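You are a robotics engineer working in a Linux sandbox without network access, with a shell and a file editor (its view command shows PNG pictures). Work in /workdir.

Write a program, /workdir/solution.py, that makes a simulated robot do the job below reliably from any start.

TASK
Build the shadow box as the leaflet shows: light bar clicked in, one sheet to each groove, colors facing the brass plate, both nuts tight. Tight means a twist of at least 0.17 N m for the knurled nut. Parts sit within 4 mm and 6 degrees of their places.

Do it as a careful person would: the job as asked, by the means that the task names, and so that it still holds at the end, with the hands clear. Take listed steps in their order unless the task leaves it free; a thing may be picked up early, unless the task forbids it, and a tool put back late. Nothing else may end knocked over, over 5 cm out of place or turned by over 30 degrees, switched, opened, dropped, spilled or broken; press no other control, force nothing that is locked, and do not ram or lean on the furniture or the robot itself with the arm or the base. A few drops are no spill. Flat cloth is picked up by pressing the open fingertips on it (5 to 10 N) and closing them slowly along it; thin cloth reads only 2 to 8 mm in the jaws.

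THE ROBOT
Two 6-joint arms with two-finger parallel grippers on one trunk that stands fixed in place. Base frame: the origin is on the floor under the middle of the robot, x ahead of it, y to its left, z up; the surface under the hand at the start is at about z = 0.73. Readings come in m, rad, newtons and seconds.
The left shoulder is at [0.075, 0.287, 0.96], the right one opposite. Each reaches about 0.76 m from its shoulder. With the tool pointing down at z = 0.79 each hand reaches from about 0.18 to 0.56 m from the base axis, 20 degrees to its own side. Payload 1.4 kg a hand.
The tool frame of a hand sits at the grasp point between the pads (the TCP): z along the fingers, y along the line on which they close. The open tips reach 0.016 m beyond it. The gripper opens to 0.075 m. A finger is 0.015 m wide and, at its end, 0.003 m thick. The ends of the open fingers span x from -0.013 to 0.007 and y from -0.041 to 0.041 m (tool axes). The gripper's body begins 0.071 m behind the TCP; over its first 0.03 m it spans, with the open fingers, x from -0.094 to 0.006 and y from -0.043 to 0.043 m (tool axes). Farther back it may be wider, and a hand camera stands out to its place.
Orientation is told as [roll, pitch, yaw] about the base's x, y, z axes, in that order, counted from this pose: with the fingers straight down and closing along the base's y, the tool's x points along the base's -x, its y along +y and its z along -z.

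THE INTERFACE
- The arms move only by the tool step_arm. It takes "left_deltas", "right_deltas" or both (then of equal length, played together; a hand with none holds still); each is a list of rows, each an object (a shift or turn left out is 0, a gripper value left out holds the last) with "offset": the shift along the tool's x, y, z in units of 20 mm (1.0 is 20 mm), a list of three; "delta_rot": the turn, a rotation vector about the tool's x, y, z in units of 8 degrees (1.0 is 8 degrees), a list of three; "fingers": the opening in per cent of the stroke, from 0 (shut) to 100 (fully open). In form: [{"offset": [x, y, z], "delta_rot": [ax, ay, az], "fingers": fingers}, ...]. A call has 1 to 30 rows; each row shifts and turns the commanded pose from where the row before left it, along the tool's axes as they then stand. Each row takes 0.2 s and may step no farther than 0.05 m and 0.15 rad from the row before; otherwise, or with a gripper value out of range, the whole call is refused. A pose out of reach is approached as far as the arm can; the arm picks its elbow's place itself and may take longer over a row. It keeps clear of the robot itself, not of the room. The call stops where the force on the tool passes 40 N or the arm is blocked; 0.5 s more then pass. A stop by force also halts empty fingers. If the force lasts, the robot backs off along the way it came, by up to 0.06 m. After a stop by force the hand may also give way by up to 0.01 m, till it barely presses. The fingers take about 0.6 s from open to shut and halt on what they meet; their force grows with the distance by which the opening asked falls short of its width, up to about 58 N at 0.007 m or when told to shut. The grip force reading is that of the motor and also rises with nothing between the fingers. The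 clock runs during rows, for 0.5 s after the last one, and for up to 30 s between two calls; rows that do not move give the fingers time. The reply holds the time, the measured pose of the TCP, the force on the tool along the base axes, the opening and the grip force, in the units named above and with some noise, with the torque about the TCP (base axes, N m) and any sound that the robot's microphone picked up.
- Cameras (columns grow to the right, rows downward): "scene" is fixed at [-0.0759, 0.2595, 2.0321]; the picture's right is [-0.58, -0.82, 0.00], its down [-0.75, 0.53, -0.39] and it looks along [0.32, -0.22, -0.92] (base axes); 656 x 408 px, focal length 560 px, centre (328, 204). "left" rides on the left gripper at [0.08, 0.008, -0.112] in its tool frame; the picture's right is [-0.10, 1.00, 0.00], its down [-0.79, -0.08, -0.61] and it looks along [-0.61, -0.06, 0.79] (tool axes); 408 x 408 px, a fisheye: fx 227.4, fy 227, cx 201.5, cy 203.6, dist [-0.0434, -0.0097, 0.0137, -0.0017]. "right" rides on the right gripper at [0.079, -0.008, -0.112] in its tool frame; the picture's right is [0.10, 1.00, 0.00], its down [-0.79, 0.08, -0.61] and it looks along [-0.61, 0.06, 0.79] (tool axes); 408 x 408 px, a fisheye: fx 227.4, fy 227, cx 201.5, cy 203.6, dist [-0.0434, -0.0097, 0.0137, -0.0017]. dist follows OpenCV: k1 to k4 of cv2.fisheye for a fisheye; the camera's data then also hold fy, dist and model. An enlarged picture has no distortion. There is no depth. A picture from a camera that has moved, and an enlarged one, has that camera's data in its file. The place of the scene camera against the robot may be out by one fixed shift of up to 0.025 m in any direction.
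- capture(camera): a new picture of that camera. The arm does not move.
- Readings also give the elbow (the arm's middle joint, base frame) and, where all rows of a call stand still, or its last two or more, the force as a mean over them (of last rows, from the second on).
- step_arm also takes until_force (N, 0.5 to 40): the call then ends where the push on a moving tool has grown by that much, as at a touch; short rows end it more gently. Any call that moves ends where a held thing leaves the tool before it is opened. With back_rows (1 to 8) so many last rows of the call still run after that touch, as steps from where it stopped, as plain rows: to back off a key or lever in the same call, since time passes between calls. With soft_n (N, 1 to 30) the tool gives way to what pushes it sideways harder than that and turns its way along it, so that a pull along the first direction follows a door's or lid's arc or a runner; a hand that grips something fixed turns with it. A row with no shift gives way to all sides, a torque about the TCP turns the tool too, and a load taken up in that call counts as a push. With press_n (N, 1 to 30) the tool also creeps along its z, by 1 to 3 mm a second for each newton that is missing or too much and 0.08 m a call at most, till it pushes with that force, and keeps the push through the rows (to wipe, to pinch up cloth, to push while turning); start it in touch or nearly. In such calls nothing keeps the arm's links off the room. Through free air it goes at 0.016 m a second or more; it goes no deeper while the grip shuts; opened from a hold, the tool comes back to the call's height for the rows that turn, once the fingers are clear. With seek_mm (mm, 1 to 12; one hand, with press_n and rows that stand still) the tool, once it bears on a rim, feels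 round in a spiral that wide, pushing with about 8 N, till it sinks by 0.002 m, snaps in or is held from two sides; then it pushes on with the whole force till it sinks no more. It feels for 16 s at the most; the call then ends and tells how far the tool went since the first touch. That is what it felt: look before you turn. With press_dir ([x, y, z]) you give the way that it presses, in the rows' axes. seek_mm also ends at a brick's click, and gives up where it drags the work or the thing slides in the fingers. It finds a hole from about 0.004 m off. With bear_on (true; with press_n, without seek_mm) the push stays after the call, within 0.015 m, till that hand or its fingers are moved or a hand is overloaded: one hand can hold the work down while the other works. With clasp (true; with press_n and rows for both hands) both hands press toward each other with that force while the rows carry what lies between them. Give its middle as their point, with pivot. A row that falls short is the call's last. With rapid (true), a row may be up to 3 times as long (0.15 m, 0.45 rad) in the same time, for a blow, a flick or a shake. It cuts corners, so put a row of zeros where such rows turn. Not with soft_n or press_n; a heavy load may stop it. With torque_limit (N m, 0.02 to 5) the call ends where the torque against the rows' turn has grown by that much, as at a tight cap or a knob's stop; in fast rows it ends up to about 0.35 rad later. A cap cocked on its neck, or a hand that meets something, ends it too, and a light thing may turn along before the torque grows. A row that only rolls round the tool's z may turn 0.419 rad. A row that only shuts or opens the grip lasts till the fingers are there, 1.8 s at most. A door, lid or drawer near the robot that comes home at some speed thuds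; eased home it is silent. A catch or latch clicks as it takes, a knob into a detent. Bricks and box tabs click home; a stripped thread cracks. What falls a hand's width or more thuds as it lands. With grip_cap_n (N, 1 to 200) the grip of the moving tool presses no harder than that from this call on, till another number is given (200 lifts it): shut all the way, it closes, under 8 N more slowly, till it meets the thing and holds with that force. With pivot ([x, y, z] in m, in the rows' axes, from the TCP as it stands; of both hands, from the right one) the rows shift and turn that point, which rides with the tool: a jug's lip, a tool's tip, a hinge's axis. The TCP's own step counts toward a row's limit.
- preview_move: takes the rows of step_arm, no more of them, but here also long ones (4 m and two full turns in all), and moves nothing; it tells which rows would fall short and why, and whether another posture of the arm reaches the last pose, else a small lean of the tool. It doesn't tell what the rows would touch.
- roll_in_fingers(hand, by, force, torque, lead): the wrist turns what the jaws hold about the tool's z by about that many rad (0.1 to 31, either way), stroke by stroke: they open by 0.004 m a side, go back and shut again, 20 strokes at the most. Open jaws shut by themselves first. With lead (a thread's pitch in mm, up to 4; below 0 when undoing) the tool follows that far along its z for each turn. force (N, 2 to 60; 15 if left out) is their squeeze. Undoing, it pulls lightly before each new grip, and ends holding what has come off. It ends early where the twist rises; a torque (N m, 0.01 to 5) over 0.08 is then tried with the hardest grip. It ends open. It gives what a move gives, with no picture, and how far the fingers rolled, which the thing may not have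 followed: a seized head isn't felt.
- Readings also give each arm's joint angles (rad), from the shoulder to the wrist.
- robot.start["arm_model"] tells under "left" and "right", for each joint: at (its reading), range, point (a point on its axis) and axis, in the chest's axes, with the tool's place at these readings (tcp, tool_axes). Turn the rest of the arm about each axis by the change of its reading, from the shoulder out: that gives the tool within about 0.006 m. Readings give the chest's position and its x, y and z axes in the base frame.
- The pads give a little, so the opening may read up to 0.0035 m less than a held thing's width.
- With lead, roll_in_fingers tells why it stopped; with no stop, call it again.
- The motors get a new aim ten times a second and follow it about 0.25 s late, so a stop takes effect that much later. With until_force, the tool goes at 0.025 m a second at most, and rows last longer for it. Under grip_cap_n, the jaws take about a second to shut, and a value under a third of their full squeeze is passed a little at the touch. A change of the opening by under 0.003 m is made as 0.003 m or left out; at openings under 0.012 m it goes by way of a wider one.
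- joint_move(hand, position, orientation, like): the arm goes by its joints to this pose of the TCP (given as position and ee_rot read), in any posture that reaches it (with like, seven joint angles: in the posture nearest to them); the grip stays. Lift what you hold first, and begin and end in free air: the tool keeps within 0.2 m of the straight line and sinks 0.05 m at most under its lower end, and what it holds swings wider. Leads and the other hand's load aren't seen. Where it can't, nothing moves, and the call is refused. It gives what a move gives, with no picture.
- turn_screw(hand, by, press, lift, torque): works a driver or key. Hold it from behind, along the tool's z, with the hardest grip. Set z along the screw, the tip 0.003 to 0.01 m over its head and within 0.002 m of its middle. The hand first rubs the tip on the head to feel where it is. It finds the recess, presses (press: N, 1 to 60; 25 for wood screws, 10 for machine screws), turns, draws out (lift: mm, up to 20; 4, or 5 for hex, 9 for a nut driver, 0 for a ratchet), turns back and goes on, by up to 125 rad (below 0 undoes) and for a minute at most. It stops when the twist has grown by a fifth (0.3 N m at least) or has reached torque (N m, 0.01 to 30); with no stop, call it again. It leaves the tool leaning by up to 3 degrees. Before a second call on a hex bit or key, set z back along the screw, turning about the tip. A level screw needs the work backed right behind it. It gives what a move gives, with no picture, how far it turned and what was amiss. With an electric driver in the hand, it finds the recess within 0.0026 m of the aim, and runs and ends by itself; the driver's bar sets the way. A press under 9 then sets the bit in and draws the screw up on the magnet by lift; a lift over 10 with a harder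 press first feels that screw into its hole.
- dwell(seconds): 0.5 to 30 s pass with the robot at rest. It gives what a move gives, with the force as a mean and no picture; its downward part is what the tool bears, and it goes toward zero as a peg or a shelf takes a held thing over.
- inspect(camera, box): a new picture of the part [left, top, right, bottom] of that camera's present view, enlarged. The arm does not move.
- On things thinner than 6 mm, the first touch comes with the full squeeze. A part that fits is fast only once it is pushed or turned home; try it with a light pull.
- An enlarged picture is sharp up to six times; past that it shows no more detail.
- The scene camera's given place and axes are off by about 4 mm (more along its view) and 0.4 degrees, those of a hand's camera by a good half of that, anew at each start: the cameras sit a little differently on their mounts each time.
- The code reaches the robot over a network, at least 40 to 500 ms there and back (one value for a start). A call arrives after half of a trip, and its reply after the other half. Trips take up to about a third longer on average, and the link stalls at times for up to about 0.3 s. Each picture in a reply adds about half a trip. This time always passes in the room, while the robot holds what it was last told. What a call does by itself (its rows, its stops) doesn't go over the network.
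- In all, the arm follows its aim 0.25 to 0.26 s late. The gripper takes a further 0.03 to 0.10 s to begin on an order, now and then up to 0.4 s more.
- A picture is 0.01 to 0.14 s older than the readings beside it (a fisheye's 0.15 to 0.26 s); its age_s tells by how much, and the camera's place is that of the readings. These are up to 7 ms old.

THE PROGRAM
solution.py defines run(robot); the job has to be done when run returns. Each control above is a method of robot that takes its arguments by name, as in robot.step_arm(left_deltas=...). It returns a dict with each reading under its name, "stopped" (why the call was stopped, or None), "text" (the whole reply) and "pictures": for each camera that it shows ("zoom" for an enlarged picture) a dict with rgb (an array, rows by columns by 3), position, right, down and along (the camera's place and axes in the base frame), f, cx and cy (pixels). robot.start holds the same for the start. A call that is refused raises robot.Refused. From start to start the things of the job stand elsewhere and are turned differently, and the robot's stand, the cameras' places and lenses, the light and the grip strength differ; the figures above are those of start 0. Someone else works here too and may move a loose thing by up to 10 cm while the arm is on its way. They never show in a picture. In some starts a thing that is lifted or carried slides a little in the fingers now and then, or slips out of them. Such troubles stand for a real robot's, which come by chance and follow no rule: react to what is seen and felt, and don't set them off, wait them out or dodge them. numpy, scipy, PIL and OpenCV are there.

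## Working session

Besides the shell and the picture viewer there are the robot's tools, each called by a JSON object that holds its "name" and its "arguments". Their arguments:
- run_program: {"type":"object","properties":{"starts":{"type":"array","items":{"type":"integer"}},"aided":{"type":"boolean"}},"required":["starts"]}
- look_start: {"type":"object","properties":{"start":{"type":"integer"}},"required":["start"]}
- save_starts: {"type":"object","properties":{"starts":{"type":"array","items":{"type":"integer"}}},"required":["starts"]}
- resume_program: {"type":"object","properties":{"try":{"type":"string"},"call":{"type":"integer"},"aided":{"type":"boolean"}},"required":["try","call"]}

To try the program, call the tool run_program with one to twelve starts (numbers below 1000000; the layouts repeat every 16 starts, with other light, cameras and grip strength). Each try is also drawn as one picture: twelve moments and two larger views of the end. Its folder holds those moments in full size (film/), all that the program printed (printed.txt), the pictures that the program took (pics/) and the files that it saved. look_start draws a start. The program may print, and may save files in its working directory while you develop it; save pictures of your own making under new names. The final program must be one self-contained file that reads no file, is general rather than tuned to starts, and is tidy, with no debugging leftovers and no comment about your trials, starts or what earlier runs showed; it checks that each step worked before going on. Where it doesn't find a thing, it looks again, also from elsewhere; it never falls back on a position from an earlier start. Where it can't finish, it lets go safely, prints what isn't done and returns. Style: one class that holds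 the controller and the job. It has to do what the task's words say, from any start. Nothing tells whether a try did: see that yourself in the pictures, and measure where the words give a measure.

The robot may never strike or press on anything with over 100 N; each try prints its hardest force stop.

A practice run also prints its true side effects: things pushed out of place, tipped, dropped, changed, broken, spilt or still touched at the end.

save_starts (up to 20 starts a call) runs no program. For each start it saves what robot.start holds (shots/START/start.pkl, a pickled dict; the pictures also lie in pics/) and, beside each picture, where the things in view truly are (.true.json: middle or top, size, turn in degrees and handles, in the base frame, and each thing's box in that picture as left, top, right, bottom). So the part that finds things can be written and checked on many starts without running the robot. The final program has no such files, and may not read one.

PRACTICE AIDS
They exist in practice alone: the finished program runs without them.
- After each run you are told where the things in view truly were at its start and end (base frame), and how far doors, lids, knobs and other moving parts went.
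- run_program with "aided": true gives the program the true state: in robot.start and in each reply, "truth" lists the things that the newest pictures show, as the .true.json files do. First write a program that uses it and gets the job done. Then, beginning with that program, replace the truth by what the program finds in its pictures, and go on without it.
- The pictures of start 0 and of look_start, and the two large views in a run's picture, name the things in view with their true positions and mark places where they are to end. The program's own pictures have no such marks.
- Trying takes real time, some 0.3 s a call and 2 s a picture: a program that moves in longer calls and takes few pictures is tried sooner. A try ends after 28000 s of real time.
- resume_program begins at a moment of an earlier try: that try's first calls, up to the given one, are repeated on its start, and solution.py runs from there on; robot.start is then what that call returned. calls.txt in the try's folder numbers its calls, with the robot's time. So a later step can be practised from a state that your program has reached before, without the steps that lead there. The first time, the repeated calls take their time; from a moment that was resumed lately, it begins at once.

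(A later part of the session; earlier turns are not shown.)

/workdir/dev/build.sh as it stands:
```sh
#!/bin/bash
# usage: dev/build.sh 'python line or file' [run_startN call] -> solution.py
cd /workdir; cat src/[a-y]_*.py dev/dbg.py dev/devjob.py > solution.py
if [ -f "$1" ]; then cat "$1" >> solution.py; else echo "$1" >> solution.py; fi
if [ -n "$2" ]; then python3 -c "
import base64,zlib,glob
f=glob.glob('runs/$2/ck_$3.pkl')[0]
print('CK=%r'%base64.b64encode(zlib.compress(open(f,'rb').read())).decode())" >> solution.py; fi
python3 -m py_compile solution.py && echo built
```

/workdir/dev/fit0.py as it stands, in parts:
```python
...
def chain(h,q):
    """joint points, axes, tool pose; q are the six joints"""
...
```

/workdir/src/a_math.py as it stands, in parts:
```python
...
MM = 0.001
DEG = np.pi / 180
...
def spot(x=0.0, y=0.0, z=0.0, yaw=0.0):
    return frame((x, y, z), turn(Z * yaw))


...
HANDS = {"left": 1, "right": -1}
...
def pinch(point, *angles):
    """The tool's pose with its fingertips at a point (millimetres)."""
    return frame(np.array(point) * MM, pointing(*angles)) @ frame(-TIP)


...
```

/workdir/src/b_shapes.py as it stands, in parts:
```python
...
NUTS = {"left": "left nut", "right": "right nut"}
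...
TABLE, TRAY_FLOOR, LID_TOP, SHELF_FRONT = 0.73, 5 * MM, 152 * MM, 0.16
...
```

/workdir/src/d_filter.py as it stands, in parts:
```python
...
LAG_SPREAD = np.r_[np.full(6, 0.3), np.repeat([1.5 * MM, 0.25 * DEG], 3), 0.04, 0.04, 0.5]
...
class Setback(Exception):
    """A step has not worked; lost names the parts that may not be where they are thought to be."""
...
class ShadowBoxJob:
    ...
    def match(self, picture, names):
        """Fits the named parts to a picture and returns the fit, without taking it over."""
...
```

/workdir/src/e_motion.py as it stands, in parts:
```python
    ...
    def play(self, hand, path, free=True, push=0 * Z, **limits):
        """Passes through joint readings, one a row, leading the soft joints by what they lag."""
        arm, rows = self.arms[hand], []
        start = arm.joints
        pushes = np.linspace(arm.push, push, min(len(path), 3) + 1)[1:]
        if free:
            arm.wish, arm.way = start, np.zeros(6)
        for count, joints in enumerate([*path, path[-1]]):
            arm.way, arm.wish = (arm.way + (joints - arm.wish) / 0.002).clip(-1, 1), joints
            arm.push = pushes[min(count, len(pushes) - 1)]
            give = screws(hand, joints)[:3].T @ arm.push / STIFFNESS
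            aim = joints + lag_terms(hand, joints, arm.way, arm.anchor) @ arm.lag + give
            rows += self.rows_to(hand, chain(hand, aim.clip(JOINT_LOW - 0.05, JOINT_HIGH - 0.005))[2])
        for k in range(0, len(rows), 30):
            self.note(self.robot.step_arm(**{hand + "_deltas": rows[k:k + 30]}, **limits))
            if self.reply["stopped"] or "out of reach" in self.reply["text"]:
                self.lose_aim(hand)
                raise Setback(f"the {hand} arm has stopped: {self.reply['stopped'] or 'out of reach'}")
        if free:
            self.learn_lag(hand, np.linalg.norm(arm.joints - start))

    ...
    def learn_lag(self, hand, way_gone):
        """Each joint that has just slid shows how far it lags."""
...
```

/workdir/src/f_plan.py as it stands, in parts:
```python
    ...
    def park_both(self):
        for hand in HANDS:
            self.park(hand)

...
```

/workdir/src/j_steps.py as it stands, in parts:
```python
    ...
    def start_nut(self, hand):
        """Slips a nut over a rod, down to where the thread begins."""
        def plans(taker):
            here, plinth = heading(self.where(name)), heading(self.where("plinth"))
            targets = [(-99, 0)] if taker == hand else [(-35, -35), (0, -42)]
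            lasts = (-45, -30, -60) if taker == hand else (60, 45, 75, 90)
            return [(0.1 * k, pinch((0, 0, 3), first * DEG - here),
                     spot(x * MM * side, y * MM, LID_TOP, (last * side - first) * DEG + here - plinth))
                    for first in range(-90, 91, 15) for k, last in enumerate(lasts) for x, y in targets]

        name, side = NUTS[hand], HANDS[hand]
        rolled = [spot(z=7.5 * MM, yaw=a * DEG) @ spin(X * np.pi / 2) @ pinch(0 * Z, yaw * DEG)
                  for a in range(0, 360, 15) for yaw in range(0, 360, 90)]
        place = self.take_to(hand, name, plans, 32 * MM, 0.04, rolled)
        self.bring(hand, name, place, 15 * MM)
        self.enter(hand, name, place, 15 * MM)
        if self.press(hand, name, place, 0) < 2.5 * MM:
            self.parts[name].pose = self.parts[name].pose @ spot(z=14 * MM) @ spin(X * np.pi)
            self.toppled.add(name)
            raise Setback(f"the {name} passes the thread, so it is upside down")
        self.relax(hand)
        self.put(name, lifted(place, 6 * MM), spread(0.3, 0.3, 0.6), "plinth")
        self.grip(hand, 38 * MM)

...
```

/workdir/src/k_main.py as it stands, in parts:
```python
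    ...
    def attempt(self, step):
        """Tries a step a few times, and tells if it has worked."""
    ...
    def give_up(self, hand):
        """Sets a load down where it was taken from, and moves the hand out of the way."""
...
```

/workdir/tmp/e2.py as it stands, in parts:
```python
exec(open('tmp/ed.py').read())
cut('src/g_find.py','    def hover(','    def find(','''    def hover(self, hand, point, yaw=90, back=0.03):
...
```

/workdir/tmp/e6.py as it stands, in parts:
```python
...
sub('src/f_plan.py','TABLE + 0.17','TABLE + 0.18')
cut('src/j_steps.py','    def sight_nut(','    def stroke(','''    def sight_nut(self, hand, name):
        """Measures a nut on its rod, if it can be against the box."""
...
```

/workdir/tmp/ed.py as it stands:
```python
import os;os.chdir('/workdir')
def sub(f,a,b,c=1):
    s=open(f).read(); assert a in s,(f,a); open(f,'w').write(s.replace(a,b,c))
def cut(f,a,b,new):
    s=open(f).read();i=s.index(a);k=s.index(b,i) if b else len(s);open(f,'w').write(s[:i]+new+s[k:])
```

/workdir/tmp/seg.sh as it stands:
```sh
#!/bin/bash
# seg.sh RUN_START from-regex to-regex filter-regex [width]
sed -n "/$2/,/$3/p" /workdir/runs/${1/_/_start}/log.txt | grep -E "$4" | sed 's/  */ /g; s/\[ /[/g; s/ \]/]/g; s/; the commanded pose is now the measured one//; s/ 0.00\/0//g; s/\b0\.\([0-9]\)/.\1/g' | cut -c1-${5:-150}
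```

{"name": "run_program", "arguments": {"starts": [1,2,4,6], "aided": true}}

```text
start 1: the program ran to its end; ended at 876 s after 441 calls; force stops 0; side effects: none; picture: runs/047_start1/film.png
truly, at the start (base frame, m): shadow box plinth middle [0.403, -0.03, 0.813], turned 25.0 degrees; grooved side middle [0.332, 0.209, 0.801], turned -87.0 degrees; grooved side middle [0.482, 0.217, 0.801], turned -87.0 degrees; rabbit paper-cut middle [0.402, 0.346, 0.791], turned -87.0 degrees; cat paper-cut middle [0.526, 0.353, 0.791], turned -87.0 degrees; squirrel paper-cut middle [0.278, 0.339, 0.791], turned -87.0 degrees; fir paper-cut middle [0.464, 0.349, 0.791], turned -87.0 degrees; moon paper-cut middle [0.339, 0.343, 0.791], turned -87.0 degrees; front pane middle [0.487, -0.3, 0.791], turned -90.0 degrees; back board middle [0.537, -0.3, 0.791], turned -90.0 degrees; shadow box lid middle [0.327, -0.3, 0.753], turned -90.0 degrees; light bar middle [0.434, -0.3, 0.744], turned -90.0 degrees; knurled nut middle [0.473, -0.186, 0.742], turned -141.0 degrees; knurled nut middle [0.434, -0.401, 0.742], turned 90.0 degrees; woodwork tray middle [0.41, -0.3, 0.742], turned -90.0 degrees; paper-cut tray middle [0.402, 0.308, 0.742], turned -87.0 degrees
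truly, at the end (base frame, m): shadow box plinth middle [0.283, 0.008, 0.813], turned -89.0 degrees; grooved side middle [0.281, 0.086, 0.805], turned -89.0 degrees; grooved side middle [0.284, -0.07, 0.805], turned 91.0 degrees; rabbit paper-cut middle [0.402, 0.346, 0.791], turned -87.0 degrees; cat paper-cut middle [0.526, 0.353, 0.791], turned -87.0 degrees; squirrel paper-cut middle [0.278, 0.34, 0.791], turned -87.0 degrees; fir paper-cut middle [0.464, 0.349, 0.791], turned -87.0 degrees; moon paper-cut middle [0.339, 0.343, 0.791], turned -87.0 degrees; front pane middle [0.486, -0.3, 0.791], turned -90.0 degrees; back board middle [0.536, -0.3, 0.791], turned -90.0 degrees; shadow box lid middle [0.283, 0.008, 0.889], turned -89.0 degrees; light bar middle [0.434, -0.3, 0.744], turned -90.0 degrees; knurled nut middle [0.281, 0.107, 0.896], turned 97.0 degrees; knurled nut middle [0.284, -0.091, 0.896], turned -94.0 degrees; paper-cut tray middle [0.402, 0.308, 0.742], turned -87.0 degrees; woodwork tray middle [0.41, -0.3, 0.742], turned -90.0 degrees
Setback: the right arm has stopped: out of reach.
Setback: the right nut passes the thread, so it is upside down.
right True
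Setback: the right arm has stopped: out of reach.
Setback: the left nut passes the thread, so it is upside down.
left True

start 2: the program ran to its end; ended at 890 s after 412 calls; force stops 0; side effects: none; picture: runs/047_start2/film.png
truly, at the start (base frame, m): shadow box plinth middle [0.332, -0.071, 0.813], turned -37.0 degrees; grooved side middle [0.285, 0.145, 0.801], turned -90.0 degrees; grooved side middle [0.435, 0.145, 0.801], turned -90.0 degrees; rabbit paper-cut middle [0.362, 0.278, 0.791], turned -90.0 degrees; cat paper-cut middle [0.486, 0.278, 0.791], turned -90.0 degrees; squirrel paper-cut middle [0.238, 0.278, 0.791], turned -90.0 degrees; fir paper-cut middle [0.424, 0.278, 0.791], turned -90.0 degrees; moon paper-cut middle [0.299, 0.278, 0.791], turned -90.0 degrees; front pane middle [0.431, -0.354, 0.791], turned -89.0 degrees; back board middle [0.481, -0.353, 0.791], turned -89.0 degrees; shadow box lid middle [0.272, -0.356, 0.753], turned -89.0 degrees; light bar middle [0.379, -0.355, 0.744], turned -89.0 degrees; knurled nut middle [0.44, -0.239, 0.742], turned 106.0 degrees; knurled nut middle [0.373, -0.256, 0.742], turned -40.0 degrees; woodwork tray middle [0.355, -0.355, 0.742], turned -89.0 degrees; paper-cut tray middle [0.36, 0.24, 0.742], turned -90.0 degrees
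truly, at the end (base frame, m): shadow box plinth middle [0.29, -0.036, 0.813], turned -92.0 degrees; grooved side middle [0.293, 0.042, 0.805], turned -93.0 degrees; grooved side middle [0.286, -0.114, 0.805], turned 87.0 degrees; rabbit paper-cut middle [0.362, 0.278, 0.791], turned -90.0 degrees; cat paper-cut middle [0.486, 0.278, 0.791], turned -90.0 degrees; squirrel paper-cut middle [0.238, 0.278, 0.791], turned -90.0 degrees; fir paper-cut middle [0.424, 0.278, 0.791], turned -90.0 degrees; moon paper-cut middle [0.299, 0.278, 0.791], turned -90.0 degrees; front pane middle [0.433, -0.354, 0.791], turned -89.0 degrees; back board middle [0.483, -0.353, 0.791], turned -89.0 degrees; shadow box lid middle [0.29, -0.037, 0.889], turned -93.0 degrees; light bar middle [0.379, -0.355, 0.744], turned -89.0 degrees; knurled nut middle [0.294, 0.063, 0.896], turned -108.0 degrees; knurled nut middle [0.285, -0.135, 0.896], turned -54.0 degrees; woodwork tray middle [0.355, -0.355, 0.742], turned -89.0 degrees; paper-cut tray middle [0.36, 0.24, 0.742], turned -90.0 degrees
Setback: the right arm has stopped: out of reach.
Setback: the right nut passes the thread, so it is upside down.
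right True
Setback: the right arm has stopped: out of reach.
Setback: the left nut passes the thread, so it is upside down.
left True

start 4: the program ran to its end; ended at 836 s after 433 calls; force stops 1, the hardest at 40 N; side effects: none; picture: runs/047_start4/film.png
truly, at the start (base frame, m): shadow box plinth middle [0.405, 0.001, 0.813], turned 42.0 degrees; grooved side middle [0.385, 0.195, 0.801], turned -90.0 degrees; grooved side middle [0.535, 0.195, 0.801], turned -90.0 degrees; rabbit paper-cut middle [0.462, 0.328, 0.791], turned -90.0 degrees; cat paper-cut middle [0.586, 0.328, 0.791], turned -90.0 degrees; squirrel paper-cut middle [0.338, 0.328, 0.791], turned -90.0 degrees; fir paper-cut middle [0.524, 0.328, 0.791], turned -90.0 degrees; moon paper-cut middle [0.399, 0.328, 0.791], turned -90.0 degrees; front pane middle [0.536, -0.3, 0.791], turned -90.0 degrees; back board middle [0.586, -0.3, 0.791], turned -90.0 degrees; shadow box lid middle [0.377, -0.3, 0.753], turned -90.0 degrees; light bar middle [0.484, -0.3, 0.744], turned -90.0 degrees; knurled nut middle [0.499, -0.186, 0.742], turned -105.0 degrees; knurled nut middle [0.484, -0.401, 0.742], turned 90.0 degrees; paper-cut tray middle [0.46, 0.29, 0.742], turned -90.0 degrees; woodwork tray middle [0.46, -0.3, 0.742], turned -90.0 degrees
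truly, at the end (base frame, m): shadow box plinth middle [0.329, -0.002, 0.813], turned -91.0 degrees; grooved side middle [0.33, 0.076, 0.805], turned -91.0 degrees; grooved side middle [0.327, -0.08, 0.805], turned 89.0 degrees; rabbit paper-cut middle [0.462, 0.328, 0.791], turned -90.0 degrees; cat paper-cut middle [0.586, 0.328, 0.791], turned -90.0 degrees; squirrel paper-cut middle [0.338, 0.328, 0.791], turned -90.0 degrees; fir paper-cut middle [0.524, 0.328, 0.791], turned -90.0 degrees; moon paper-cut middle [0.399, 0.328, 0.791], turned -90.0 degrees; front pane middle [0.476, -0.312, 0.791], turned -92.0 degrees; back board middle [0.526, -0.307, 0.791], turned -92.0 degrees; shadow box lid middle [0.329, -0.002, 0.889], turned -91.0 degrees; light bar middle [0.412, -0.301, 0.739], turned -104.0 degrees; knurled nut middle [0.33, 0.097, 0.896], turned -179.0 degrees; woodwork tray middle [0.396, -0.302, 0.742], turned -92.0 degrees; paper-cut tray middle [0.46, 0.29, 0.742], turned -90.0 degrees
Setback: the right arm has stopped: out of reach.
Setback: the fingers have missed the right nut.
right True
Setback: the right arm has stopped: out of reach.
Setback: the fingers have missed the left nut.
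Setback: the fingers have missed the left nut.
Setback: the left nut passes the thread, so it is upside down.
left True

start 6: the program ran to its end; ended at 687 s after 382 calls; force stops 0; side effects: none; picture: runs/047_start6/film.png
truly, at the start (base frame, m): shadow box plinth middle [0.401, 0.011, 0.813], turned -28.0 degrees; grooved side middle [0.335, 0.195, 0.801], turned -90.0 degrees; grooved side middle [0.485, 0.195, 0.801], turned -90.0 degrees; rabbit paper-cut middle [0.412, 0.328, 0.791], turned -90.0 degrees; cat paper-cut middle [0.536, 0.328, 0.791], turned -90.0 degrees; squirrel paper-cut middle [0.288, 0.328, 0.791], turned -90.0 degrees; fir paper-cut middle [0.474, 0.328, 0.791], turned -90.0 degrees; moon paper-cut middle [0.349, 0.328, 0.791], turned -90.0 degrees; front pane middle [0.487, -0.3, 0.791], turned -89.0 degrees; back board middle [0.537, -0.299, 0.791], turned -89.0 degrees; shadow box lid middle [0.324, -0.304, 0.753], turned -89.0 degrees; light bar middle [0.431, -0.302, 0.744], turned -89.0 degrees; knurled nut middle [0.469, -0.193, 0.742], turned -141.0 degrees; knurled nut middle [0.433, -0.403, 0.742], turned 91.0 degrees; paper-cut tray middle [0.41, 0.29, 0.742], turned -90.0 degrees; woodwork tray middle [0.407, -0.302, 0.742], turned -89.0 degrees
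truly, at the end (base frame, m): shadow box plinth middle [0.3, -0.002, 0.813], turned -89.0 degrees; grooved side middle [0.299, 0.076, 0.805], turned -89.0 degrees; grooved side middle [0.301, -0.08, 0.805], turned 91.0 degrees; rabbit paper-cut middle [0.412, 0.328, 0.791], turned -90.0 degrees; cat paper-cut middle [0.536, 0.328, 0.791], turned -90.0 degrees; squirrel paper-cut middle [0.288, 0.328, 0.791], turned -90.0 degrees; fir paper-cut middle [0.474, 0.328, 0.791], turned -90.0 degrees; moon paper-cut middle [0.349, 0.328, 0.791], turned -90.0 degrees; front pane middle [0.485, -0.3, 0.791], turned -89.0 degrees; back board middle [0.535, -0.299, 0.791], turned -89.0 degrees; shadow box lid middle [0.3, -0.001, 0.889], turned -89.0 degrees; light bar middle [0.431, -0.302, 0.744], turned -89.0 degrees; knurled nut middle [0.298, 0.097, 0.896], turned -84.0 degrees; knurled nut middle [0.301, -0.101, 0.896], turned -135.0 degrees; paper-cut tray middle [0.41, 0.29, 0.742], turned -90.0 degrees; woodwork tray middle [0.407, -0.302, 0.742], turned -89.0 degrees
Setback: the right arm has stopped: out of reach.
right True
Setback: the right arm has stopped: out of reach.
Setback: the left nut passes the thread, so it is upside down.
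left True
```

```bash
cd /workdir && tmp/seg.sh 047_4 'put on the lid' 'start the left nut' 'see|pick|grip|!!|truth|front|step_arm|move|DROP' 140 | grep -v "grooved\|paper-cut\|shadow box" | head -75
```

```text
 grip right 32.0 -> 33.9 (0 N)
 move#220 right rows 28 at [437 -398 788] lag [-2.2 1.9 -1.2 .1 .1 .1] F [.3 .2 1.5] Tz .01 gap 33.9
 see[75] right q0.79 n177 s1.1 right nut [4. -1.4 -1.2] [.01 -.12 .17] 
 move#222 right rows 6 at [437 -397 775] lag [.8 1. -.8 .1 .2 .2] F [.9 -.4 .3] Tz -.01 gap 33.9
 see[76] right q0.81 n179 s1.4 right nut [0. -1.4 0.] [.02 -.02 .21] 
 move#224 right rows 7 at [438 -396 755] lag [.3 .5 1. .2 .1 .1] F [-.5 .5 .5] Tz .02 gap 33.9
 grip right .0 -> 21.5 (53 N)
 move#226 right rows 1 at [438 -396 754] lag [.3 -.1 .1 0. -0. 0.] F [-1.2 .5 .5] Tz .01 gap 21.5
 truth#227 knurled nut [415 -399 782 90 0]
 move#227 right rows 8 at [440 -396 793] lag [2.1 -.2 -.2 -.1 -.1 .1] F [-.3 .4 -1.5] Tz .04 gap 21.5
 #229 DROPPED
 move#229 right rows 21 at [419 -309 923] lag [0. 0. 0. 0. 0. 0.] F [1. .6 -.7] Tz -.01 gap .0
!! right nut: the right arm has stopped: out of reach @start_nut>bring>bring>travel>swing>play>play
 truth#230 knurled nut [395 -357 742 91 0]
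 ?? model off: moon [43. -5. 0.] wood tray [-26. -2. 0.] cat [44. -7. 0.] right nut [-24. -48. -169.] back board [22. -3. 0.] plinth [-22. -
 move#231 left rows 1 at [213 441 1020] lag [.4 -.4 -.1 -0. -.1 -.1] F [0. .3 .2] Tz -.05 gap 75.1
 move#232 right rows 1 at [419 -309 923] lag [.1 0. .1 0. 0. 0.] F [-.5 -.2 -.4] Tz .02 gap .0
 move#233 right rows 6 at [421 -308 950] lag [1.5 .1 6.9 -.1 -.9 .1] F [-.1 0. -1.5] Tz -.03 gap .0
 grip right .0 -> .0 (37 N)
 move#235 right rows 22 at [421 -336 959] lag [1.6 2.1 -.5 .4 -.2 .4] F [-.1 -.5 -.6] Tz .03 gap .0
 pick[79] right right nut at [419. -357. 734.] 64 .12 .77 ev 37/39
 grip right 32.0 -> 31.9 (0 N)
 move#240 right rows 10 at [417 -363 790] lag [-2.8 -1.2 1.7 -.5 .3 .1] F [.4 .6 .7] Tz -.05 gap 31.9
 see[80] right q0.83 n157 s2.4 right nut [-.3 -1.9 -.6] [-2.7 3.87 .02] 
 move#242 right rows 7 at [421 -360 772] lag [0. .1 -2.4 .2 -0. .1] F [.6 -.3 1.] Tz .03 gap 31.9
 see[81] right q0.86 n160 s1.4 right nut [1.1 .2 .3] [-.21 .43 .27] 
 truth#244 light bar [419 -298 743 -93 64]
 move#244 right rows 7 at [432 -359 763] lag [11.1 -2.2 10.2 -.6 -2.2 -.1] F [-.4 -.1 8.2] Tz .06 gap 31.9
 truth#245 light bar [411 -296 739 -98 90]
 truth#245 knurled nut [383 -359 742 101 0]
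 grip right .0 -> .0 (40 N)
 truth#246 light bar [405 -297 739 -101 90]
 truth#246 knurled nut [377 -361 742 117 0]
 grip right 32.0 -> 31.9 (0 N)
!! right nut: the fingers have missed the right nut @start_nut>take_to>take>take_hold
 ?? model off: moon [43. -5. 0.] wood tray [-26. -2. 0.] cat [44. -7. 0.] right nut [-44. -4. 1.] back board [22. -3. 0.] plinth [-22. -3. -
 move#248 left rows 1 at [213 441 1020] lag [.2 -.1 .1 0. .1 -.1] F [-1. -.8 -1.] Tz .02 gap 75.1
 move#249 right rows 1 at [436 -360 758] lag [1.1 -1. .4 -.1 -.2 -.1] F [-.5 -.2 2.1] Tz .03 gap 31.9
 move#250 right rows 5 at [436 -360 768] lag [.1 -0. -.4 -0. -.1 .1] F [.3 -.9 -1.3] Tz .02 gap 31.9
 grip right .0 -> .0 (41 N)
 move#252 right rows 17 at [437 -361 920] lag [1.2 -.8 1.2 -0. -.1 -.1] F [-.4 0. -1.] Tz -.02 gap .0
 move#253 right rows 6 at [414 -327 960] lag [-.2 -.9 -.1 .5 0. -0.] F [-.4 .2 -.9] Tz .04 gap .0
 pick[83] right wood tray at [412. -298. 730.] -89 .92 ev 198/37
 grip right .0 -> .0 (40 N)
 move#257 right rows 5 at [420 -389 961] lag [1. -.7 .4 -.3 -.3 0.] F [-1.8 .8 .7] Tz -.07 gap .0
 pick[86] right right nut at [401. -363. 736.] 120 .19 .73 .19 ev 44/44
 grip right 32.0 -> 31.9 (0 N)
 move#263 right rows 15 at [400 -363 791] lag [-.5 -.4 1.1 -.5 .1 -.1] F [.5 -.5 1.3] Tz .02 gap 31.9
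 see[88] right q0.85 n154 s1.0 right nut [1.9 -2.3 -1.8] [.42 .04 .51] 
 move#265 right rows 6 at [401 -360 775] lag [-.7 .3 -.1 .1 .2 .1] F [-.2 -.5 .7] Tz -.05 gap 31.9
 see[89] right q0.86 n159 s0.4 right nut [-.2 -.1 -0.] [.01 -.13 .38] 
 move#267 right rows 7 at [401 -361 753] lag [-1.3 -.1 -.5 .1 .3 -.2] F [-.6 .2 1.5] Tz -.03 gap 31.9
 grip right .0 -> 21.5 (53 N)
 move#269 right rows 1 at [401 -360 752] lag [-.1 .5 -.1 -.1 0. .1] F [-1.8 0. .4] Tz .01 gap 21.5
 truth#270 knurled nut [374 -361 781 118 0]
 move#270 right rows 8 at [400 -361 791] lag [-.7 -.6 -1. .1 -.1 -.2] F [-1.1 -.1 -1.1] Tz -.02 gap 21.5
 truth#271 knurled nut [326 -99 939 88 0]
 move#271 right rows 23 at [350 -99 950] lag [-.6 -.5 -0. -.1 .2 .1] F [0. -.7 .4] Tz .00 gap 21.5
 see[90] right q0.73/.73/.73/.73 n399 s2.1 right nut [-.7 .8 -.2] [-0. .02 .02]; plinth [3.3 1.1 .2] [-.02 -.11 -.17] .76/76 .63/133 .08/1 .
 truth#273 knurled nut [328 -100 913 88 1]
 move#273 right rows 7 at [352 -99 923] lag [.3 1.1 -.2 .1 .1 -0.] F [-.1 -.3 1.] Tz .02 gap 21.5
 see[91] right q0.64/.65/.25/.65/.66/.25/.46/.28/.38/.34/.15/.35 n436 s0.9 right nut [-.1 0. .1] [.01 .02 .01]; plinth [-0. -.4 -.3] [-.04 .
 move#275 right rows 4 at [352 -99 920] lag [.4 .7 1.7 0. -.1 .1] F [2. 1.7 .1] Tz .00 gap 21.5
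 truth#276 knurled nut [327 -101 896 88 0]
 move#276 right rows 8 at [351 -100 907] lag [-1. -.2 -1.6 -.1 -.2 .2] F [.2 .1 .9] Tz -.03 gap 21.5
 move#277 right rows 2 at [351 -100 906] lag [-1.1 .3 6.1 .1 -.2 .2] F [2.3 .8 7.9] Tz -.02 gap 21.5
 move#278 right rows 3 at [351 -100 906] lag [-1.1 .2 6.2 .1 -.2 .2] F [2.1 1.9 7.6] Tz -.01 gap 21.5
 move#279 right rows 1 at [351 -100 907] lag [0. -.3 .2 -0. -0. -.1] F [.9 1.6 1.3] Tz -.02 gap 21.5
 grip right 38.0 -> 38.3 (0 N)
 move#282 right rows 7 at [351 -101 937] lag [.3 -.1 1.9 .2 -.2 .1] F [-.6 0. -.8] Tz -.03 gap 38.3
 grip right 32.0 -> 32.5 (0 N)
 move#284 right rows 24 at [450 -188 788] lag [.6 .2 -.8 -.1 .2 -.2] F [-.1 .9 1.] Tz .00 gap 32.5
 see[92] right q0.83 n156 s0.9 left nut [.5 -3.8 -.1] [.04 .03 .17] 
 move#286 right rows 6 at [450 -185 775] lag [-1.6 -.4 -1.5 .1 .1 -.1] F [-.8 -.3 .9] Tz -.01 gap 32.5
 see[93] right q0.84 n157 s1.9 left nut [1.8 -.6 -.1] [.03 .05 .11] 
```

```bash
cd /workdir && tmp/seg.sh 047_4 'see\[93\]' 'upside' 'pick|grip|!!|truth|front|step_arm|move|DROP' 130 | grep -v "grooved\|paper-cut\|shadow box" | sed -n 5,48p
```

```text
 move#291 right rows 8 at [450 -186 792] lag [-1.2 -1.9 -2. .1 .1 0.] F [.4 .8 -1.9] Tz -.01 gap 21.7
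 #293 DROPPED
 move#293 right rows 21 at [451 -181 891] lag [0. 0. 0. 0. 0. 0.] F [-.1 -.5 -.5] Tz -.01 gap .0
!! left nut: the right arm has stopped: out of reach @start_nut>take_to>set_down>bring>bring>travel>swing>play>play
 truth#294 knurled nut [432 -216 742 114 180]
 ?? model off: moon [43. -4. 0.] wood tray [-24. -0. -0.] cat [44. -7. 0.] right nut [-25. -1. 1.] back board [24. -1. -0.] plinth
 move#295 left rows 1 at [213 441 1021] lag [0. 0. .1 0. -0. 0.] F [.1 -.5 -.6] Tz -.02 gap 75.1
 move#296 right rows 1 at [451 -180 891] lag [.1 .1 .1 0. 0. 0.] F [-.7 0. -1.5] Tz .02 gap .0
 move#297 right rows 6 at [451 -177 918] lag [.3 2.9 6.5 .3 -.7 .3] F [-.4 -.4 -1.4] Tz .04 gap .0
 grip right .0 -> .0 (40 N)
 move#299 right rows 6 at [433 -214 961] lag [-3.3 3.1 1.5 .1 -.4 -.1] F [3.7 1.6 .3] Tz -.05 gap .0
 pick[96] right left nut at [458. -216. 731.] 152 .12 .90 .20 ev 42/42
 grip right 32.0 -> 31.9 (0 N)
 move#305 right rows 15 at [457 -214 795] lag [-.1 1.4 10.1 -.4 .1 -0.] F [-4.7 -.2 4.8] Tz .00 gap 31.9
 move#307 right rows 7 at [457 -214 795] lag [-.6 2.4 23.5 -.1 -.2 .1] F [-2.8 1.4 12.5] Tz .06 gap 31.6
 move#309 right rows 10 at [457 -213 794] lag [0. 2.4 44.4 -.5 -.4 .2] F [-5.2 1.2 22.4] Tz .09 gap 31.6
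 truth#310 front pane [471 -292 798 -90 9]
 grip right .0 -> .0 (41 N)
 #311 step_arm: stopped in row 1 (right hand): the force on the tool passed its limit at 40 N (the readings are from after the sto
 truth#311 front pane [476 -312 791 -92 3]
 truth#311 back board [526 -307 791 -92 3]
 truth#311 light bar [412 -301 739 -104 90]
 truth#311 knurled nut [442 -221 742 112 180]
 truth#311 woodwork tray [396 -302 742 -92 0]
 grip right 32.0 -> .0 (0 N)
!! left nut: the fingers have missed the left nut @start_nut>take_to>take>take_hold
 ?? model off: moon [43. -4. 0.] wood tray [-16. -4. -0.] cat [44. -7. 0.] right nut [-25. -1. 1.] back board [36. -10. -0.] plint
 move#313 left rows 1 at [213 441 1021] lag [.1 -0. -.1 0. 0. -.1] F [-.1 -.4 -1.4] Tz .04 gap 75.1
 move#314 right rows 1 at [478 -211 793] lag [10.3 3.1 20.8 -.7 -2.5 .2] F [.1 -.4 -1.4] Tz .02 gap .0
 move#315 right rows 7 at [488 -205 854] lag [10.5 5.5 30.5 -.5 -3.1 .7] F [-.2 0. -1.6] Tz .04 gap .0
 grip right .0 -> .0 (0 N)
 move#317 right rows 11 at [493 -199 964] lag [4.9 5.9 30.3 -.3 -3.4 .8] F [-1.1 -.9 -.1] Tz .03 gap .0
 move#318 right rows 15 at [414 -322 987] lag [2.1 5.2 27.1 -.2 -4.2 .1] F [2.1 .7 1.5] Tz -.03 gap .0
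 pick[101] right wood tray at [420. -303. 730.] -92 .93 ev 209/44
 grip right .0 -> .0 (0 N)
 move#322 right rows 6 at [444 -255 987] lag [-.9 4.2 26.5 -.6 -3.3 .1] F [-2.8 -.5 -.9] Tz .02 gap .0
 pick[103] right left nut at [466. -220. 732.] 149 .84 ev 41/38
 grip right 32.0 -> 31.9 (0 N)
 move#326 right rows 14 at [479 -214 812] lag [12.1 5.2 26.3 -.3 -3.3 -.1] F [-.3 1. .9] Tz -.02 gap 31.9
 move#328 right rows 10 at [480 -219 795] lag [11.2 2.8 23.6 -.2 -2.9 0.] F [-.7 .1 -.1] Tz .01 gap 31.9
 move#330 right rows 10 at [479 -219 770] lag [11. 2.6 21.3 -.6 -2.8 0.] F [-.5 .2 .7] Tz .04 gap 31.9
 grip right .0 -> .0 (41 N)
 grip right 32.0 -> 31.9 (0 N)
!! left nut: the fingers have missed the left nut @start_nut>take_to>take>take_hold
```

```bash
cd /workdir && cat tmp/lg.py; cat > tmp/t3.py <<'EOF'
import re,glob,numpy as np
for f in sorted(glob.glob('/workdir/runs/04[1256]_start*/log.txt')+glob.glob('/workdir/runs/039_start*/log.txt')):
    L=open(f).read().split('\n');tag=''
    for i,l in enumerate(L):
        if l.startswith('=='):tag=l[3:28]
        m=re.match(r' move#(\d+) (\w+) rows (\d+) at \[(.*?)\] lag \[(.*?)\] F \[(.*?)\]',l)
        if m:
            lag=np.array(m[5].split(),float);F=np.array(m[6].split(),float)
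            nxt=L[i+1].strip()[:5] if i+1<len(L) else ''
            if np.linalg.norm(lag[:3])>9 and (nxt.startswith('see') or nxt.startswith('watch') or int(m[3])>14): print(f[14:25],'after',tag,m[1],m[2],m[3],lag[:3],F,nxt)
EOF
python3 tmp/t3.py | grep -v "046_start28\|find the parts" | head -40
```

```text
import re,sys,numpy as np
for s in sys.argv[1:]:
    A={0:[],1:[]};late=0
    for l in open('/workdir/runs/%s/log.txt'%s.replace('_','_start')):
        if 'torque grew' in l: late=1
        m=re.match(r' move#\d+ (\w+) rows (\d+) at \[.*?\] lag \[(.*?)\] F \[(.*?)\]',l)
        if m and int(m[2])>=12 and abs(np.array(m[4].split(),float)).max()<5: A[late].append(np.array(m[3].split(),float))
    print(s,*['n%d rms %s max %.1f'%(len(a),np.round(np.sqrt(np.mean(np.square(a),0)),2),abs(np.array(a)[:,:3]).max()) for a in A.values() if a])
039_start23 after before recovery (): check 783 right 6 [ -3.9   9.2 -12.2] [ 1.8  3.8 -7.6] see[2
039_start23 after before recovery (): check 795 right 40 [ -6.1 -11.5  -8.6] [ 1.7 -2.  -4.5] grip 
039_start23 after before recovery ('lid', ' 807 right 39 [ 82.4 -72.2  71.7] [ 7.5 -7.  15.4] grip 
039_start29 after tighten the nuts: checkpo 801 left 25 [-13.3  -4.    4.6] [1.  0.1 1.6] == pu
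039_start30 after tighten the nuts: checkpo 781 left 22 [-12.1  -4.5   1.5] [ 0.5 -0.4  1. ] == pu
041_start40 after run down the right nut: c 624 left 21 [-7.9 -2.   4.5] [-1.2  2.   0.2] see[1
041_start41 after run down the right nut: c 609 right 15 [-8.7 -4.9  4.9] [-2.3  0.8  0.6] see[1
041_start41 after run down the right nut: c 617 right 29 [ 8.8  2.9 -3.7] [-0.7  0.   0. ] see[1
041_start41 after run down the right nut: c 624 right 23 [-10.4  -3.8  -2.8] [ 1.1 -0.5  0.4] move#
041_start44 after tighten the nuts: checkpo 841 left 23 [7.8 5.2 0.3] [-0.2  0.3 -0.4] see[1
046_start37 after tighten the nuts: checkpo 769 left 26 [-10.6  -0.7   1.4] [1.3 0.  0.4] == pu
046_start38 after start the left nut: check 790 left 18 [-8.6 -3.2  1.7] [ 1.1 -0.5  1.5] grip 
046_start47 after slide in the fir: checkpo 354 right 13 [-24.4  15.6  -0. ] [-0.7  0.  -0.2] watch
```

```bash
cd /workdir && cat > tmp/e1.py <<'EOF'
exec(open('tmp/ed.py').read())
sub('src/e_motion.py','''        if free:
            self.learn_lag(hand, np.linalg.norm(arm.joints - start))
''','''        if free:
            if np.linalg.norm((chain(hand, arm.wish)[2] - arm.read)[:3, 3]) > 12 * MM:
                if np.linalg.norm(arm.force) > 8:
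                    raise Setback(f"something holds the {hand} arm back")
                arm.trust += np.diag(LAG_SPREAD ** 2)
            self.learn_lag(hand, np.linalg.norm(arm.joints - start))
''')
cut('src/j_steps.py','            return [(0.1 * k, pinch((0, 0, 3), first','        name, side = NUTS[hand]','''            return [(0.1 * k + tilt / 20, pinch((0, 0, 3 + tilt / 10), first * DEG - here, tilt * DEG),
                     spot(x * MM * side, y * MM, LID_TOP, (last * side - first) * DEG + here - plinth))
                    for first in range(-90, 91, 15) for tilt in (0, 25)
                    for k, last in enumerate(lasts) for x, y in targets]

''')
EOF
python3 tmp/e1.py && cat > dev/e22.py <<'EOF'
def body(j):
    steps = dict(j.steps()); rng = np.random.default_rng(int(abs(j.robot.start['left_position'][0]) * 1e6))
    for t in ['find the parts', 'turn the plinth']: assert j.attempt(steps[t])
    for t, name, lo, hi in [('click in the light bar', 'light bar', 8, 16), ('set in the right side', 'right side', 7, 15), ('set in the left side', 'left side', 7, 15)]:
        k = int(rng.integers(lo, hi)); DROPS[name] = [k]; ok = j.attempt(steps[t]); print(name, k, ok)
        if not ok:
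            for h in HANDS: j.give_up(h)
    j.park_both(); j.robot.capture(camera='scene')
EOF
dev/build.sh dev/e22.py
```

```text
built
```

{"name": "run_program", "arguments": {"starts": [1,2,4,8,13], "aided": true}}

```text
start 1: the program ran to its end; ended at 571 s after 360 calls; force stops 0; side effects: none; picture: runs/048_start1/film.png
truly, at the start (base frame, m): shadow box plinth middle [0.403, -0.03, 0.813], turned 25.0 degrees; grooved side middle [0.332, 0.209, 0.801], turned -87.0 degrees; grooved side middle [0.482, 0.217, 0.801], turned -87.0 degrees; rabbit paper-cut middle [0.402, 0.346, 0.791], turned -87.0 degrees; cat paper-cut middle [0.526, 0.353, 0.791], turned -87.0 degrees; squirrel paper-cut middle [0.278, 0.339, 0.791], turned -87.0 degrees; fir paper-cut middle [0.464, 0.349, 0.791], turned -87.0 degrees; moon paper-cut middle [0.339, 0.343, 0.791], turned -87.0 degrees; front pane middle [0.487, -0.3, 0.791], turned -90.0 degrees; back board middle [0.537, -0.3, 0.791], turned -90.0 degrees; shadow box lid middle [0.327, -0.3, 0.753], turned -90.0 degrees; light bar middle [0.434, -0.3, 0.744], turned -90.0 degrees; knurled nut middle [0.473, -0.186, 0.742], turned -141.0 degrees; knurled nut middle [0.434, -0.401, 0.742], turned 90.0 degrees; woodwork tray middle [0.41, -0.3, 0.742], turned -90.0 degrees; paper-cut tray middle [0.402, 0.308, 0.742], turned -87.0 degrees
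truly, at the end (base frame, m): shadow box plinth middle [0.283, 0.008, 0.813], turned -89.0 degrees; grooved side middle [0.282, 0.086, 0.805], turned -89.0 degrees; grooved side middle [0.284, -0.07, 0.805], turned 91.0 degrees; rabbit paper-cut middle [0.402, 0.346, 0.791], turned -87.0 degrees; cat paper-cut middle [0.526, 0.353, 0.791], turned -87.0 degrees; squirrel paper-cut middle [0.278, 0.34, 0.791], turned -87.0 degrees; fir paper-cut middle [0.464, 0.349, 0.791], turned -87.0 degrees; moon paper-cut middle [0.339, 0.343, 0.791], turned -87.0 degrees; front pane middle [0.487, -0.3, 0.791], turned -90.0 degrees; back board middle [0.537, -0.3, 0.791], turned -90.0 degrees; shadow box lid middle [0.327, -0.3, 0.753], turned -90.0 degrees; light bar middle [0.318, 0.009, 0.762], turned -89.0 degrees; knurled nut middle [0.473, -0.186, 0.742], turned -141.0 degrees; knurled nut middle [0.434, -0.401, 0.742], turned 90.0 degrees; paper-cut tray middle [0.402, 0.308, 0.742], turned -87.0 degrees; woodwork tray middle [0.41, -0.3, 0.742], turned -90.0 degrees
Setback: the right arm has stopped: out of reach.
light bar 14 True
Setback: the left arm has stopped: out of reach.
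right side 10 True
Setback: the left arm has stopped: out of reach.
left side 7 True

start 2: the program ran to its end; ended at 716 s after 384 calls; force stops 0; side effects: none; picture: runs/048_start2/film.png
truly, at the start (base frame, m): shadow box plinth middle [0.332, -0.071, 0.813], turned -37.0 degrees; grooved side middle [0.285, 0.145, 0.801], turned -90.0 degrees; grooved side middle [0.435, 0.145, 0.801], turned -90.0 degrees; rabbit paper-cut middle [0.362, 0.278, 0.791], turned -90.0 degrees; cat paper-cut middle [0.486, 0.278, 0.791], turned -90.0 degrees; squirrel paper-cut middle [0.238, 0.278, 0.791], turned -90.0 degrees; fir paper-cut middle [0.424, 0.278, 0.791], turned -90.0 degrees; moon paper-cut middle [0.299, 0.278, 0.791], turned -90.0 degrees; front pane middle [0.431, -0.354, 0.791], turned -89.0 degrees; back board middle [0.481, -0.353, 0.791], turned -89.0 degrees; shadow box lid middle [0.272, -0.356, 0.753], turned -89.0 degrees; light bar middle [0.379, -0.355, 0.744], turned -89.0 degrees; knurled nut middle [0.44, -0.239, 0.742], turned 106.0 degrees; knurled nut middle [0.373, -0.256, 0.742], turned -40.0 degrees; woodwork tray middle [0.355, -0.355, 0.742], turned -89.0 degrees; paper-cut tray middle [0.36, 0.24, 0.742], turned -90.0 degrees
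truly, at the end (base frame, m): shadow box plinth middle [0.289, -0.037, 0.813], turned -92.0 degrees; grooved side middle [0.291, 0.041, 0.805], turned -92.0 degrees; grooved side middle [0.286, -0.115, 0.805], turned 88.0 degrees; rabbit paper-cut middle [0.362, 0.278, 0.791], turned -90.0 degrees; cat paper-cut middle [0.486, 0.278, 0.791], turned -90.0 degrees; squirrel paper-cut middle [0.238, 0.278, 0.791], turned -90.0 degrees; fir paper-cut middle [0.424, 0.278, 0.791], turned -90.0 degrees; moon paper-cut middle [0.298, 0.29, 0.791], turned -90.0 degrees; front pane middle [0.435, -0.354, 0.791], turned -89.0 degrees; back board middle [0.481, -0.353, 0.791], turned -89.0 degrees; shadow box lid middle [0.272, -0.356, 0.753], turned -89.0 degrees; light bar middle [0.396, -0.352, 0.739], turned -88.0 degrees; knurled nut middle [0.44, -0.24, 0.742], turned 106.0 degrees; knurled nut middle [0.373, -0.256, 0.742], turned -40.0 degrees; woodwork tray middle [0.355, -0.355, 0.742], turned -89.0 degrees; paper-cut tray middle [0.36, 0.24, 0.742], turned -90.0 degrees
Setback: the fingers have missed the light bar.
Setback: something holds the right arm back.
Setback: the right arm has stopped: out of reach.
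Setback: the fingers have missed the light bar.
Setback: the fingers have missed the light bar.
light bar 15 False
Setback: the left arm has stopped: out of reach.
right side 9 True
Setback: the left arm has stopped: out of reach.
left side 12 True

start 4: the program ran to its end; ended at 764 s after 516 calls; force stops 0; side effects: none; picture: runs/048_start4/film.png
truly, at the start (base frame, m): shadow box plinth middle [0.405, 0.001, 0.813], turned 42.0 degrees; grooved side middle [0.385, 0.195, 0.801], turned -90.0 degrees; grooved side middle [0.535, 0.195, 0.801], turned -90.0 degrees; rabbit paper-cut middle [0.462, 0.328, 0.791], turned -90.0 degrees; cat paper-cut middle [0.586, 0.328, 0.791], turned -90.0 degrees; squirrel paper-cut middle [0.338, 0.328, 0.791], turned -90.0 degrees; fir paper-cut middle [0.524, 0.328, 0.791], turned -90.0 degrees; moon paper-cut middle [0.399, 0.328, 0.791], turned -90.0 degrees; front pane middle [0.536, -0.3, 0.791], turned -90.0 degrees; back board middle [0.586, -0.3, 0.791], turned -90.0 degrees; shadow box lid middle [0.377, -0.3, 0.753], turned -90.0 degrees; light bar middle [0.484, -0.3, 0.744], turned -90.0 degrees; knurled nut middle [0.499, -0.186, 0.742], turned -105.0 degrees; knurled nut middle [0.484, -0.401, 0.742], turned 90.0 degrees; paper-cut tray middle [0.46, 0.29, 0.742], turned -90.0 degrees; woodwork tray middle [0.46, -0.3, 0.742], turned -90.0 degrees
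truly, at the end (base frame, m): shadow box plinth middle [0.33, -0.001, 0.813], turned -91.0 degrees; grooved side middle [0.389, 0.237, 0.804], turned -91.0 degrees; grooved side middle [0.329, -0.079, 0.805], turned 89.0 degrees; rabbit paper-cut middle [0.463, 0.337, 0.791], turned -91.0 degrees; cat paper-cut middle [0.587, 0.336, 0.791], turned -91.0 degrees; squirrel paper-cut middle [0.339, 0.35, 0.791], turned -91.0 degrees; fir paper-cut middle [0.525, 0.336, 0.791], turned -91.0 degrees; moon paper-cut middle [0.399, 0.349, 0.791], turned -90.0 degrees; front pane middle [0.465, -0.299, 0.791], turned -89.0 degrees; back board middle [0.515, -0.298, 0.791], turned -89.0 degrees; shadow box lid middle [0.304, -0.3, 0.753], turned -89.0 degrees; light bar middle [0.365, -0.002, 0.762], turned -91.0 degrees; knurled nut middle [0.425, -0.185, 0.742], turned -105.0 degrees; knurled nut middle [0.412, -0.4, 0.742], turned 91.0 degrees; woodwork tray middle [0.387, -0.299, 0.742], turned -89.0 degrees; paper-cut tray middle [0.46, 0.299, 0.742], turned -91.0 degrees
Setback: the right arm has stopped: out of reach.
light bar 15 True
Setback: the left arm has stopped: out of reach.
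right side 11 True
Setback: the left arm has stopped: out of reach.
Setback: the fingers have missed the left side.
Setback: the fingers do not get round the left side.
Setback: the fingers do not get round the left side.
Setback: the left side is not where it was.
left side 11 False

start 8: the program ran to its end; ended at 513 s after 335 calls; force stops 0; side effects: none; picture: runs/048_start8/film.png
truly, at the start (base frame, m): shadow box plinth middle [0.328, -0.025, 0.813], turned 76.0 degrees; grooved side middle [0.28, 0.162, 0.801], turned -89.0 degrees; grooved side middle [0.43, 0.164, 0.801], turned -89.0 degrees; rabbit paper-cut middle [0.355, 0.296, 0.791], turned -89.0 degrees; cat paper-cut middle [0.479, 0.298, 0.791], turned -89.0 degrees; squirrel paper-cut middle [0.231, 0.294, 0.791], turned -89.0 degrees; fir paper-cut middle [0.417, 0.297, 0.791], turned -89.0 degrees; moon paper-cut middle [0.292, 0.295, 0.791], turned -89.0 degrees; front pane middle [0.439, -0.35, 0.791], turned -90.0 degrees; back board middle [0.489, -0.35, 0.791], turned -90.0 degrees; shadow box lid middle [0.277, -0.35, 0.753], turned -90.0 degrees; light bar middle [0.384, -0.35, 0.744], turned -90.0 degrees; knurled nut middle [0.384, -0.249, 0.742], turned 90.0 degrees; knurled nut middle [0.455, -0.456, 0.742], turned 55.0 degrees; woodwork tray middle [0.36, -0.35, 0.742], turned -90.0 degrees; paper-cut tray middle [0.353, 0.258, 0.742], turned -89.0 degrees
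truly, at the end (base frame, m): shadow box plinth middle [0.297, -0.024, 0.813], turned -91.0 degrees; grooved side middle [0.298, 0.054, 0.805], turned -91.0 degrees; grooved side middle [0.295, -0.102, 0.805], turned 89.0 degrees; rabbit paper-cut middle [0.355, 0.296, 0.791], turned -89.0 degrees; cat paper-cut middle [0.479, 0.298, 0.791], turned -89.0 degrees; squirrel paper-cut middle [0.231, 0.294, 0.791], turned -89.0 degrees; fir paper-cut middle [0.417, 0.297, 0.791], turned -89.0 degrees; moon paper-cut middle [0.292, 0.295, 0.791], turned -89.0 degrees; front pane middle [0.439, -0.35, 0.791], turned -90.0 degrees; back board middle [0.489, -0.35, 0.791], turned -90.0 degrees; shadow box lid middle [0.277, -0.35, 0.753], turned -90.0 degrees; light bar middle [0.332, -0.025, 0.762], turned -91.0 degrees; knurled nut middle [0.384, -0.249, 0.742], turned 90.0 degrees; knurled nut middle [0.455, -0.456, 0.742], turned 55.0 degrees; woodwork tray middle [0.36, -0.35, 0.742], turned -90.0 degrees; paper-cut tray middle [0.353, 0.258, 0.742], turned -89.0 degrees
Setback: the right arm has stopped: out of reach.
light bar 14 True
Setback: the left arm has stopped: out of reach.
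Setback: the right arm has stopped: stopped in row 7 (right hand): the held thing left the tool; the commanded pose is now the measured one.
right side 8 True
Setback: the left arm has stopped: stopped in row 5 (left hand): the held thing left the tool; the commanded pose is now the measured one.
left side 14 True

start 13: the program ran to its end; ended at 654 s after 354 calls; force stops 0; side effects: none; picture: runs/048_start13/film.png
truly, at the start (base frame, m): shadow box plinth middle [0.424, -0.09, 0.813], turned -104.0 degrees; grooved side middle [0.335, 0.095, 0.801], turned -90.0 degrees; grooved side middle [0.485, 0.095, 0.801], turned -90.0 degrees; rabbit paper-cut middle [0.412, 0.228, 0.791], turned -90.0 degrees; cat paper-cut middle [0.536, 0.228, 0.791], turned -90.0 degrees; squirrel paper-cut middle [0.288, 0.228, 0.791], turned -90.0 degrees; fir paper-cut middle [0.474, 0.228, 0.791], turned -90.0 degrees; moon paper-cut middle [0.349, 0.228, 0.791], turned -90.0 degrees; front pane middle [0.489, -0.4, 0.791], turned -90.0 degrees; back board middle [0.539, -0.4, 0.791], turned -90.0 degrees; shadow box lid middle [0.327, -0.4, 0.753], turned -90.0 degrees; light bar middle [0.434, -0.4, 0.744], turned -90.0 degrees; knurled nut middle [0.43, -0.289, 0.742], turned 80.0 degrees; knurled nut middle [0.456, -0.489, 0.742], turned 117.0 degrees; paper-cut tray middle [0.41, 0.19, 0.742], turned -90.0 degrees; woodwork tray middle [0.41, -0.4, 0.742], turned -90.0 degrees
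truly, at the end (base frame, m): shadow box plinth middle [0.29, -0.081, 0.813], turned -91.0 degrees; grooved side middle [0.291, -0.003, 0.805], turned -91.0 degrees; grooved side middle [0.289, -0.159, 0.805], turned 89.0 degrees; rabbit paper-cut middle [0.412, 0.228, 0.791], turned -90.0 degrees; cat paper-cut middle [0.536, 0.228, 0.791], turned -90.0 degrees; squirrel paper-cut middle [0.288, 0.228, 0.791], turned -90.0 degrees; fir paper-cut middle [0.474, 0.228, 0.791], turned -90.0 degrees; moon paper-cut middle [0.348, 0.228, 0.791], turned -90.0 degrees; front pane middle [0.489, -0.4, 0.791], turned -90.0 degrees; back board middle [0.539, -0.4, 0.791], turned -90.0 degrees; shadow box lid middle [0.327, -0.4, 0.753], turned -90.0 degrees; light bar middle [0.325, -0.081, 0.762], turned 89.0 degrees; knurled nut middle [0.429, -0.288, 0.742], turned 80.0 degrees; knurled nut middle [0.456, -0.489, 0.742], turned 117.0 degrees; woodwork tray middle [0.41, -0.4, 0.742], turned -90.0 degrees; paper-cut tray middle [0.41, 0.19, 0.742], turned -90.0 degrees
Setback: the right arm has stopped: out of reach.
light bar 14 True
Setback: the left arm has stopped: out of reach.
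right side 11 True
Setback: the left arm has stopped: out of reach.
Setback: the left arm has stopped: stopped in row 6 (left hand): the held thing left the tool; the commanded pose is now the measured one.
left side 9 True
```

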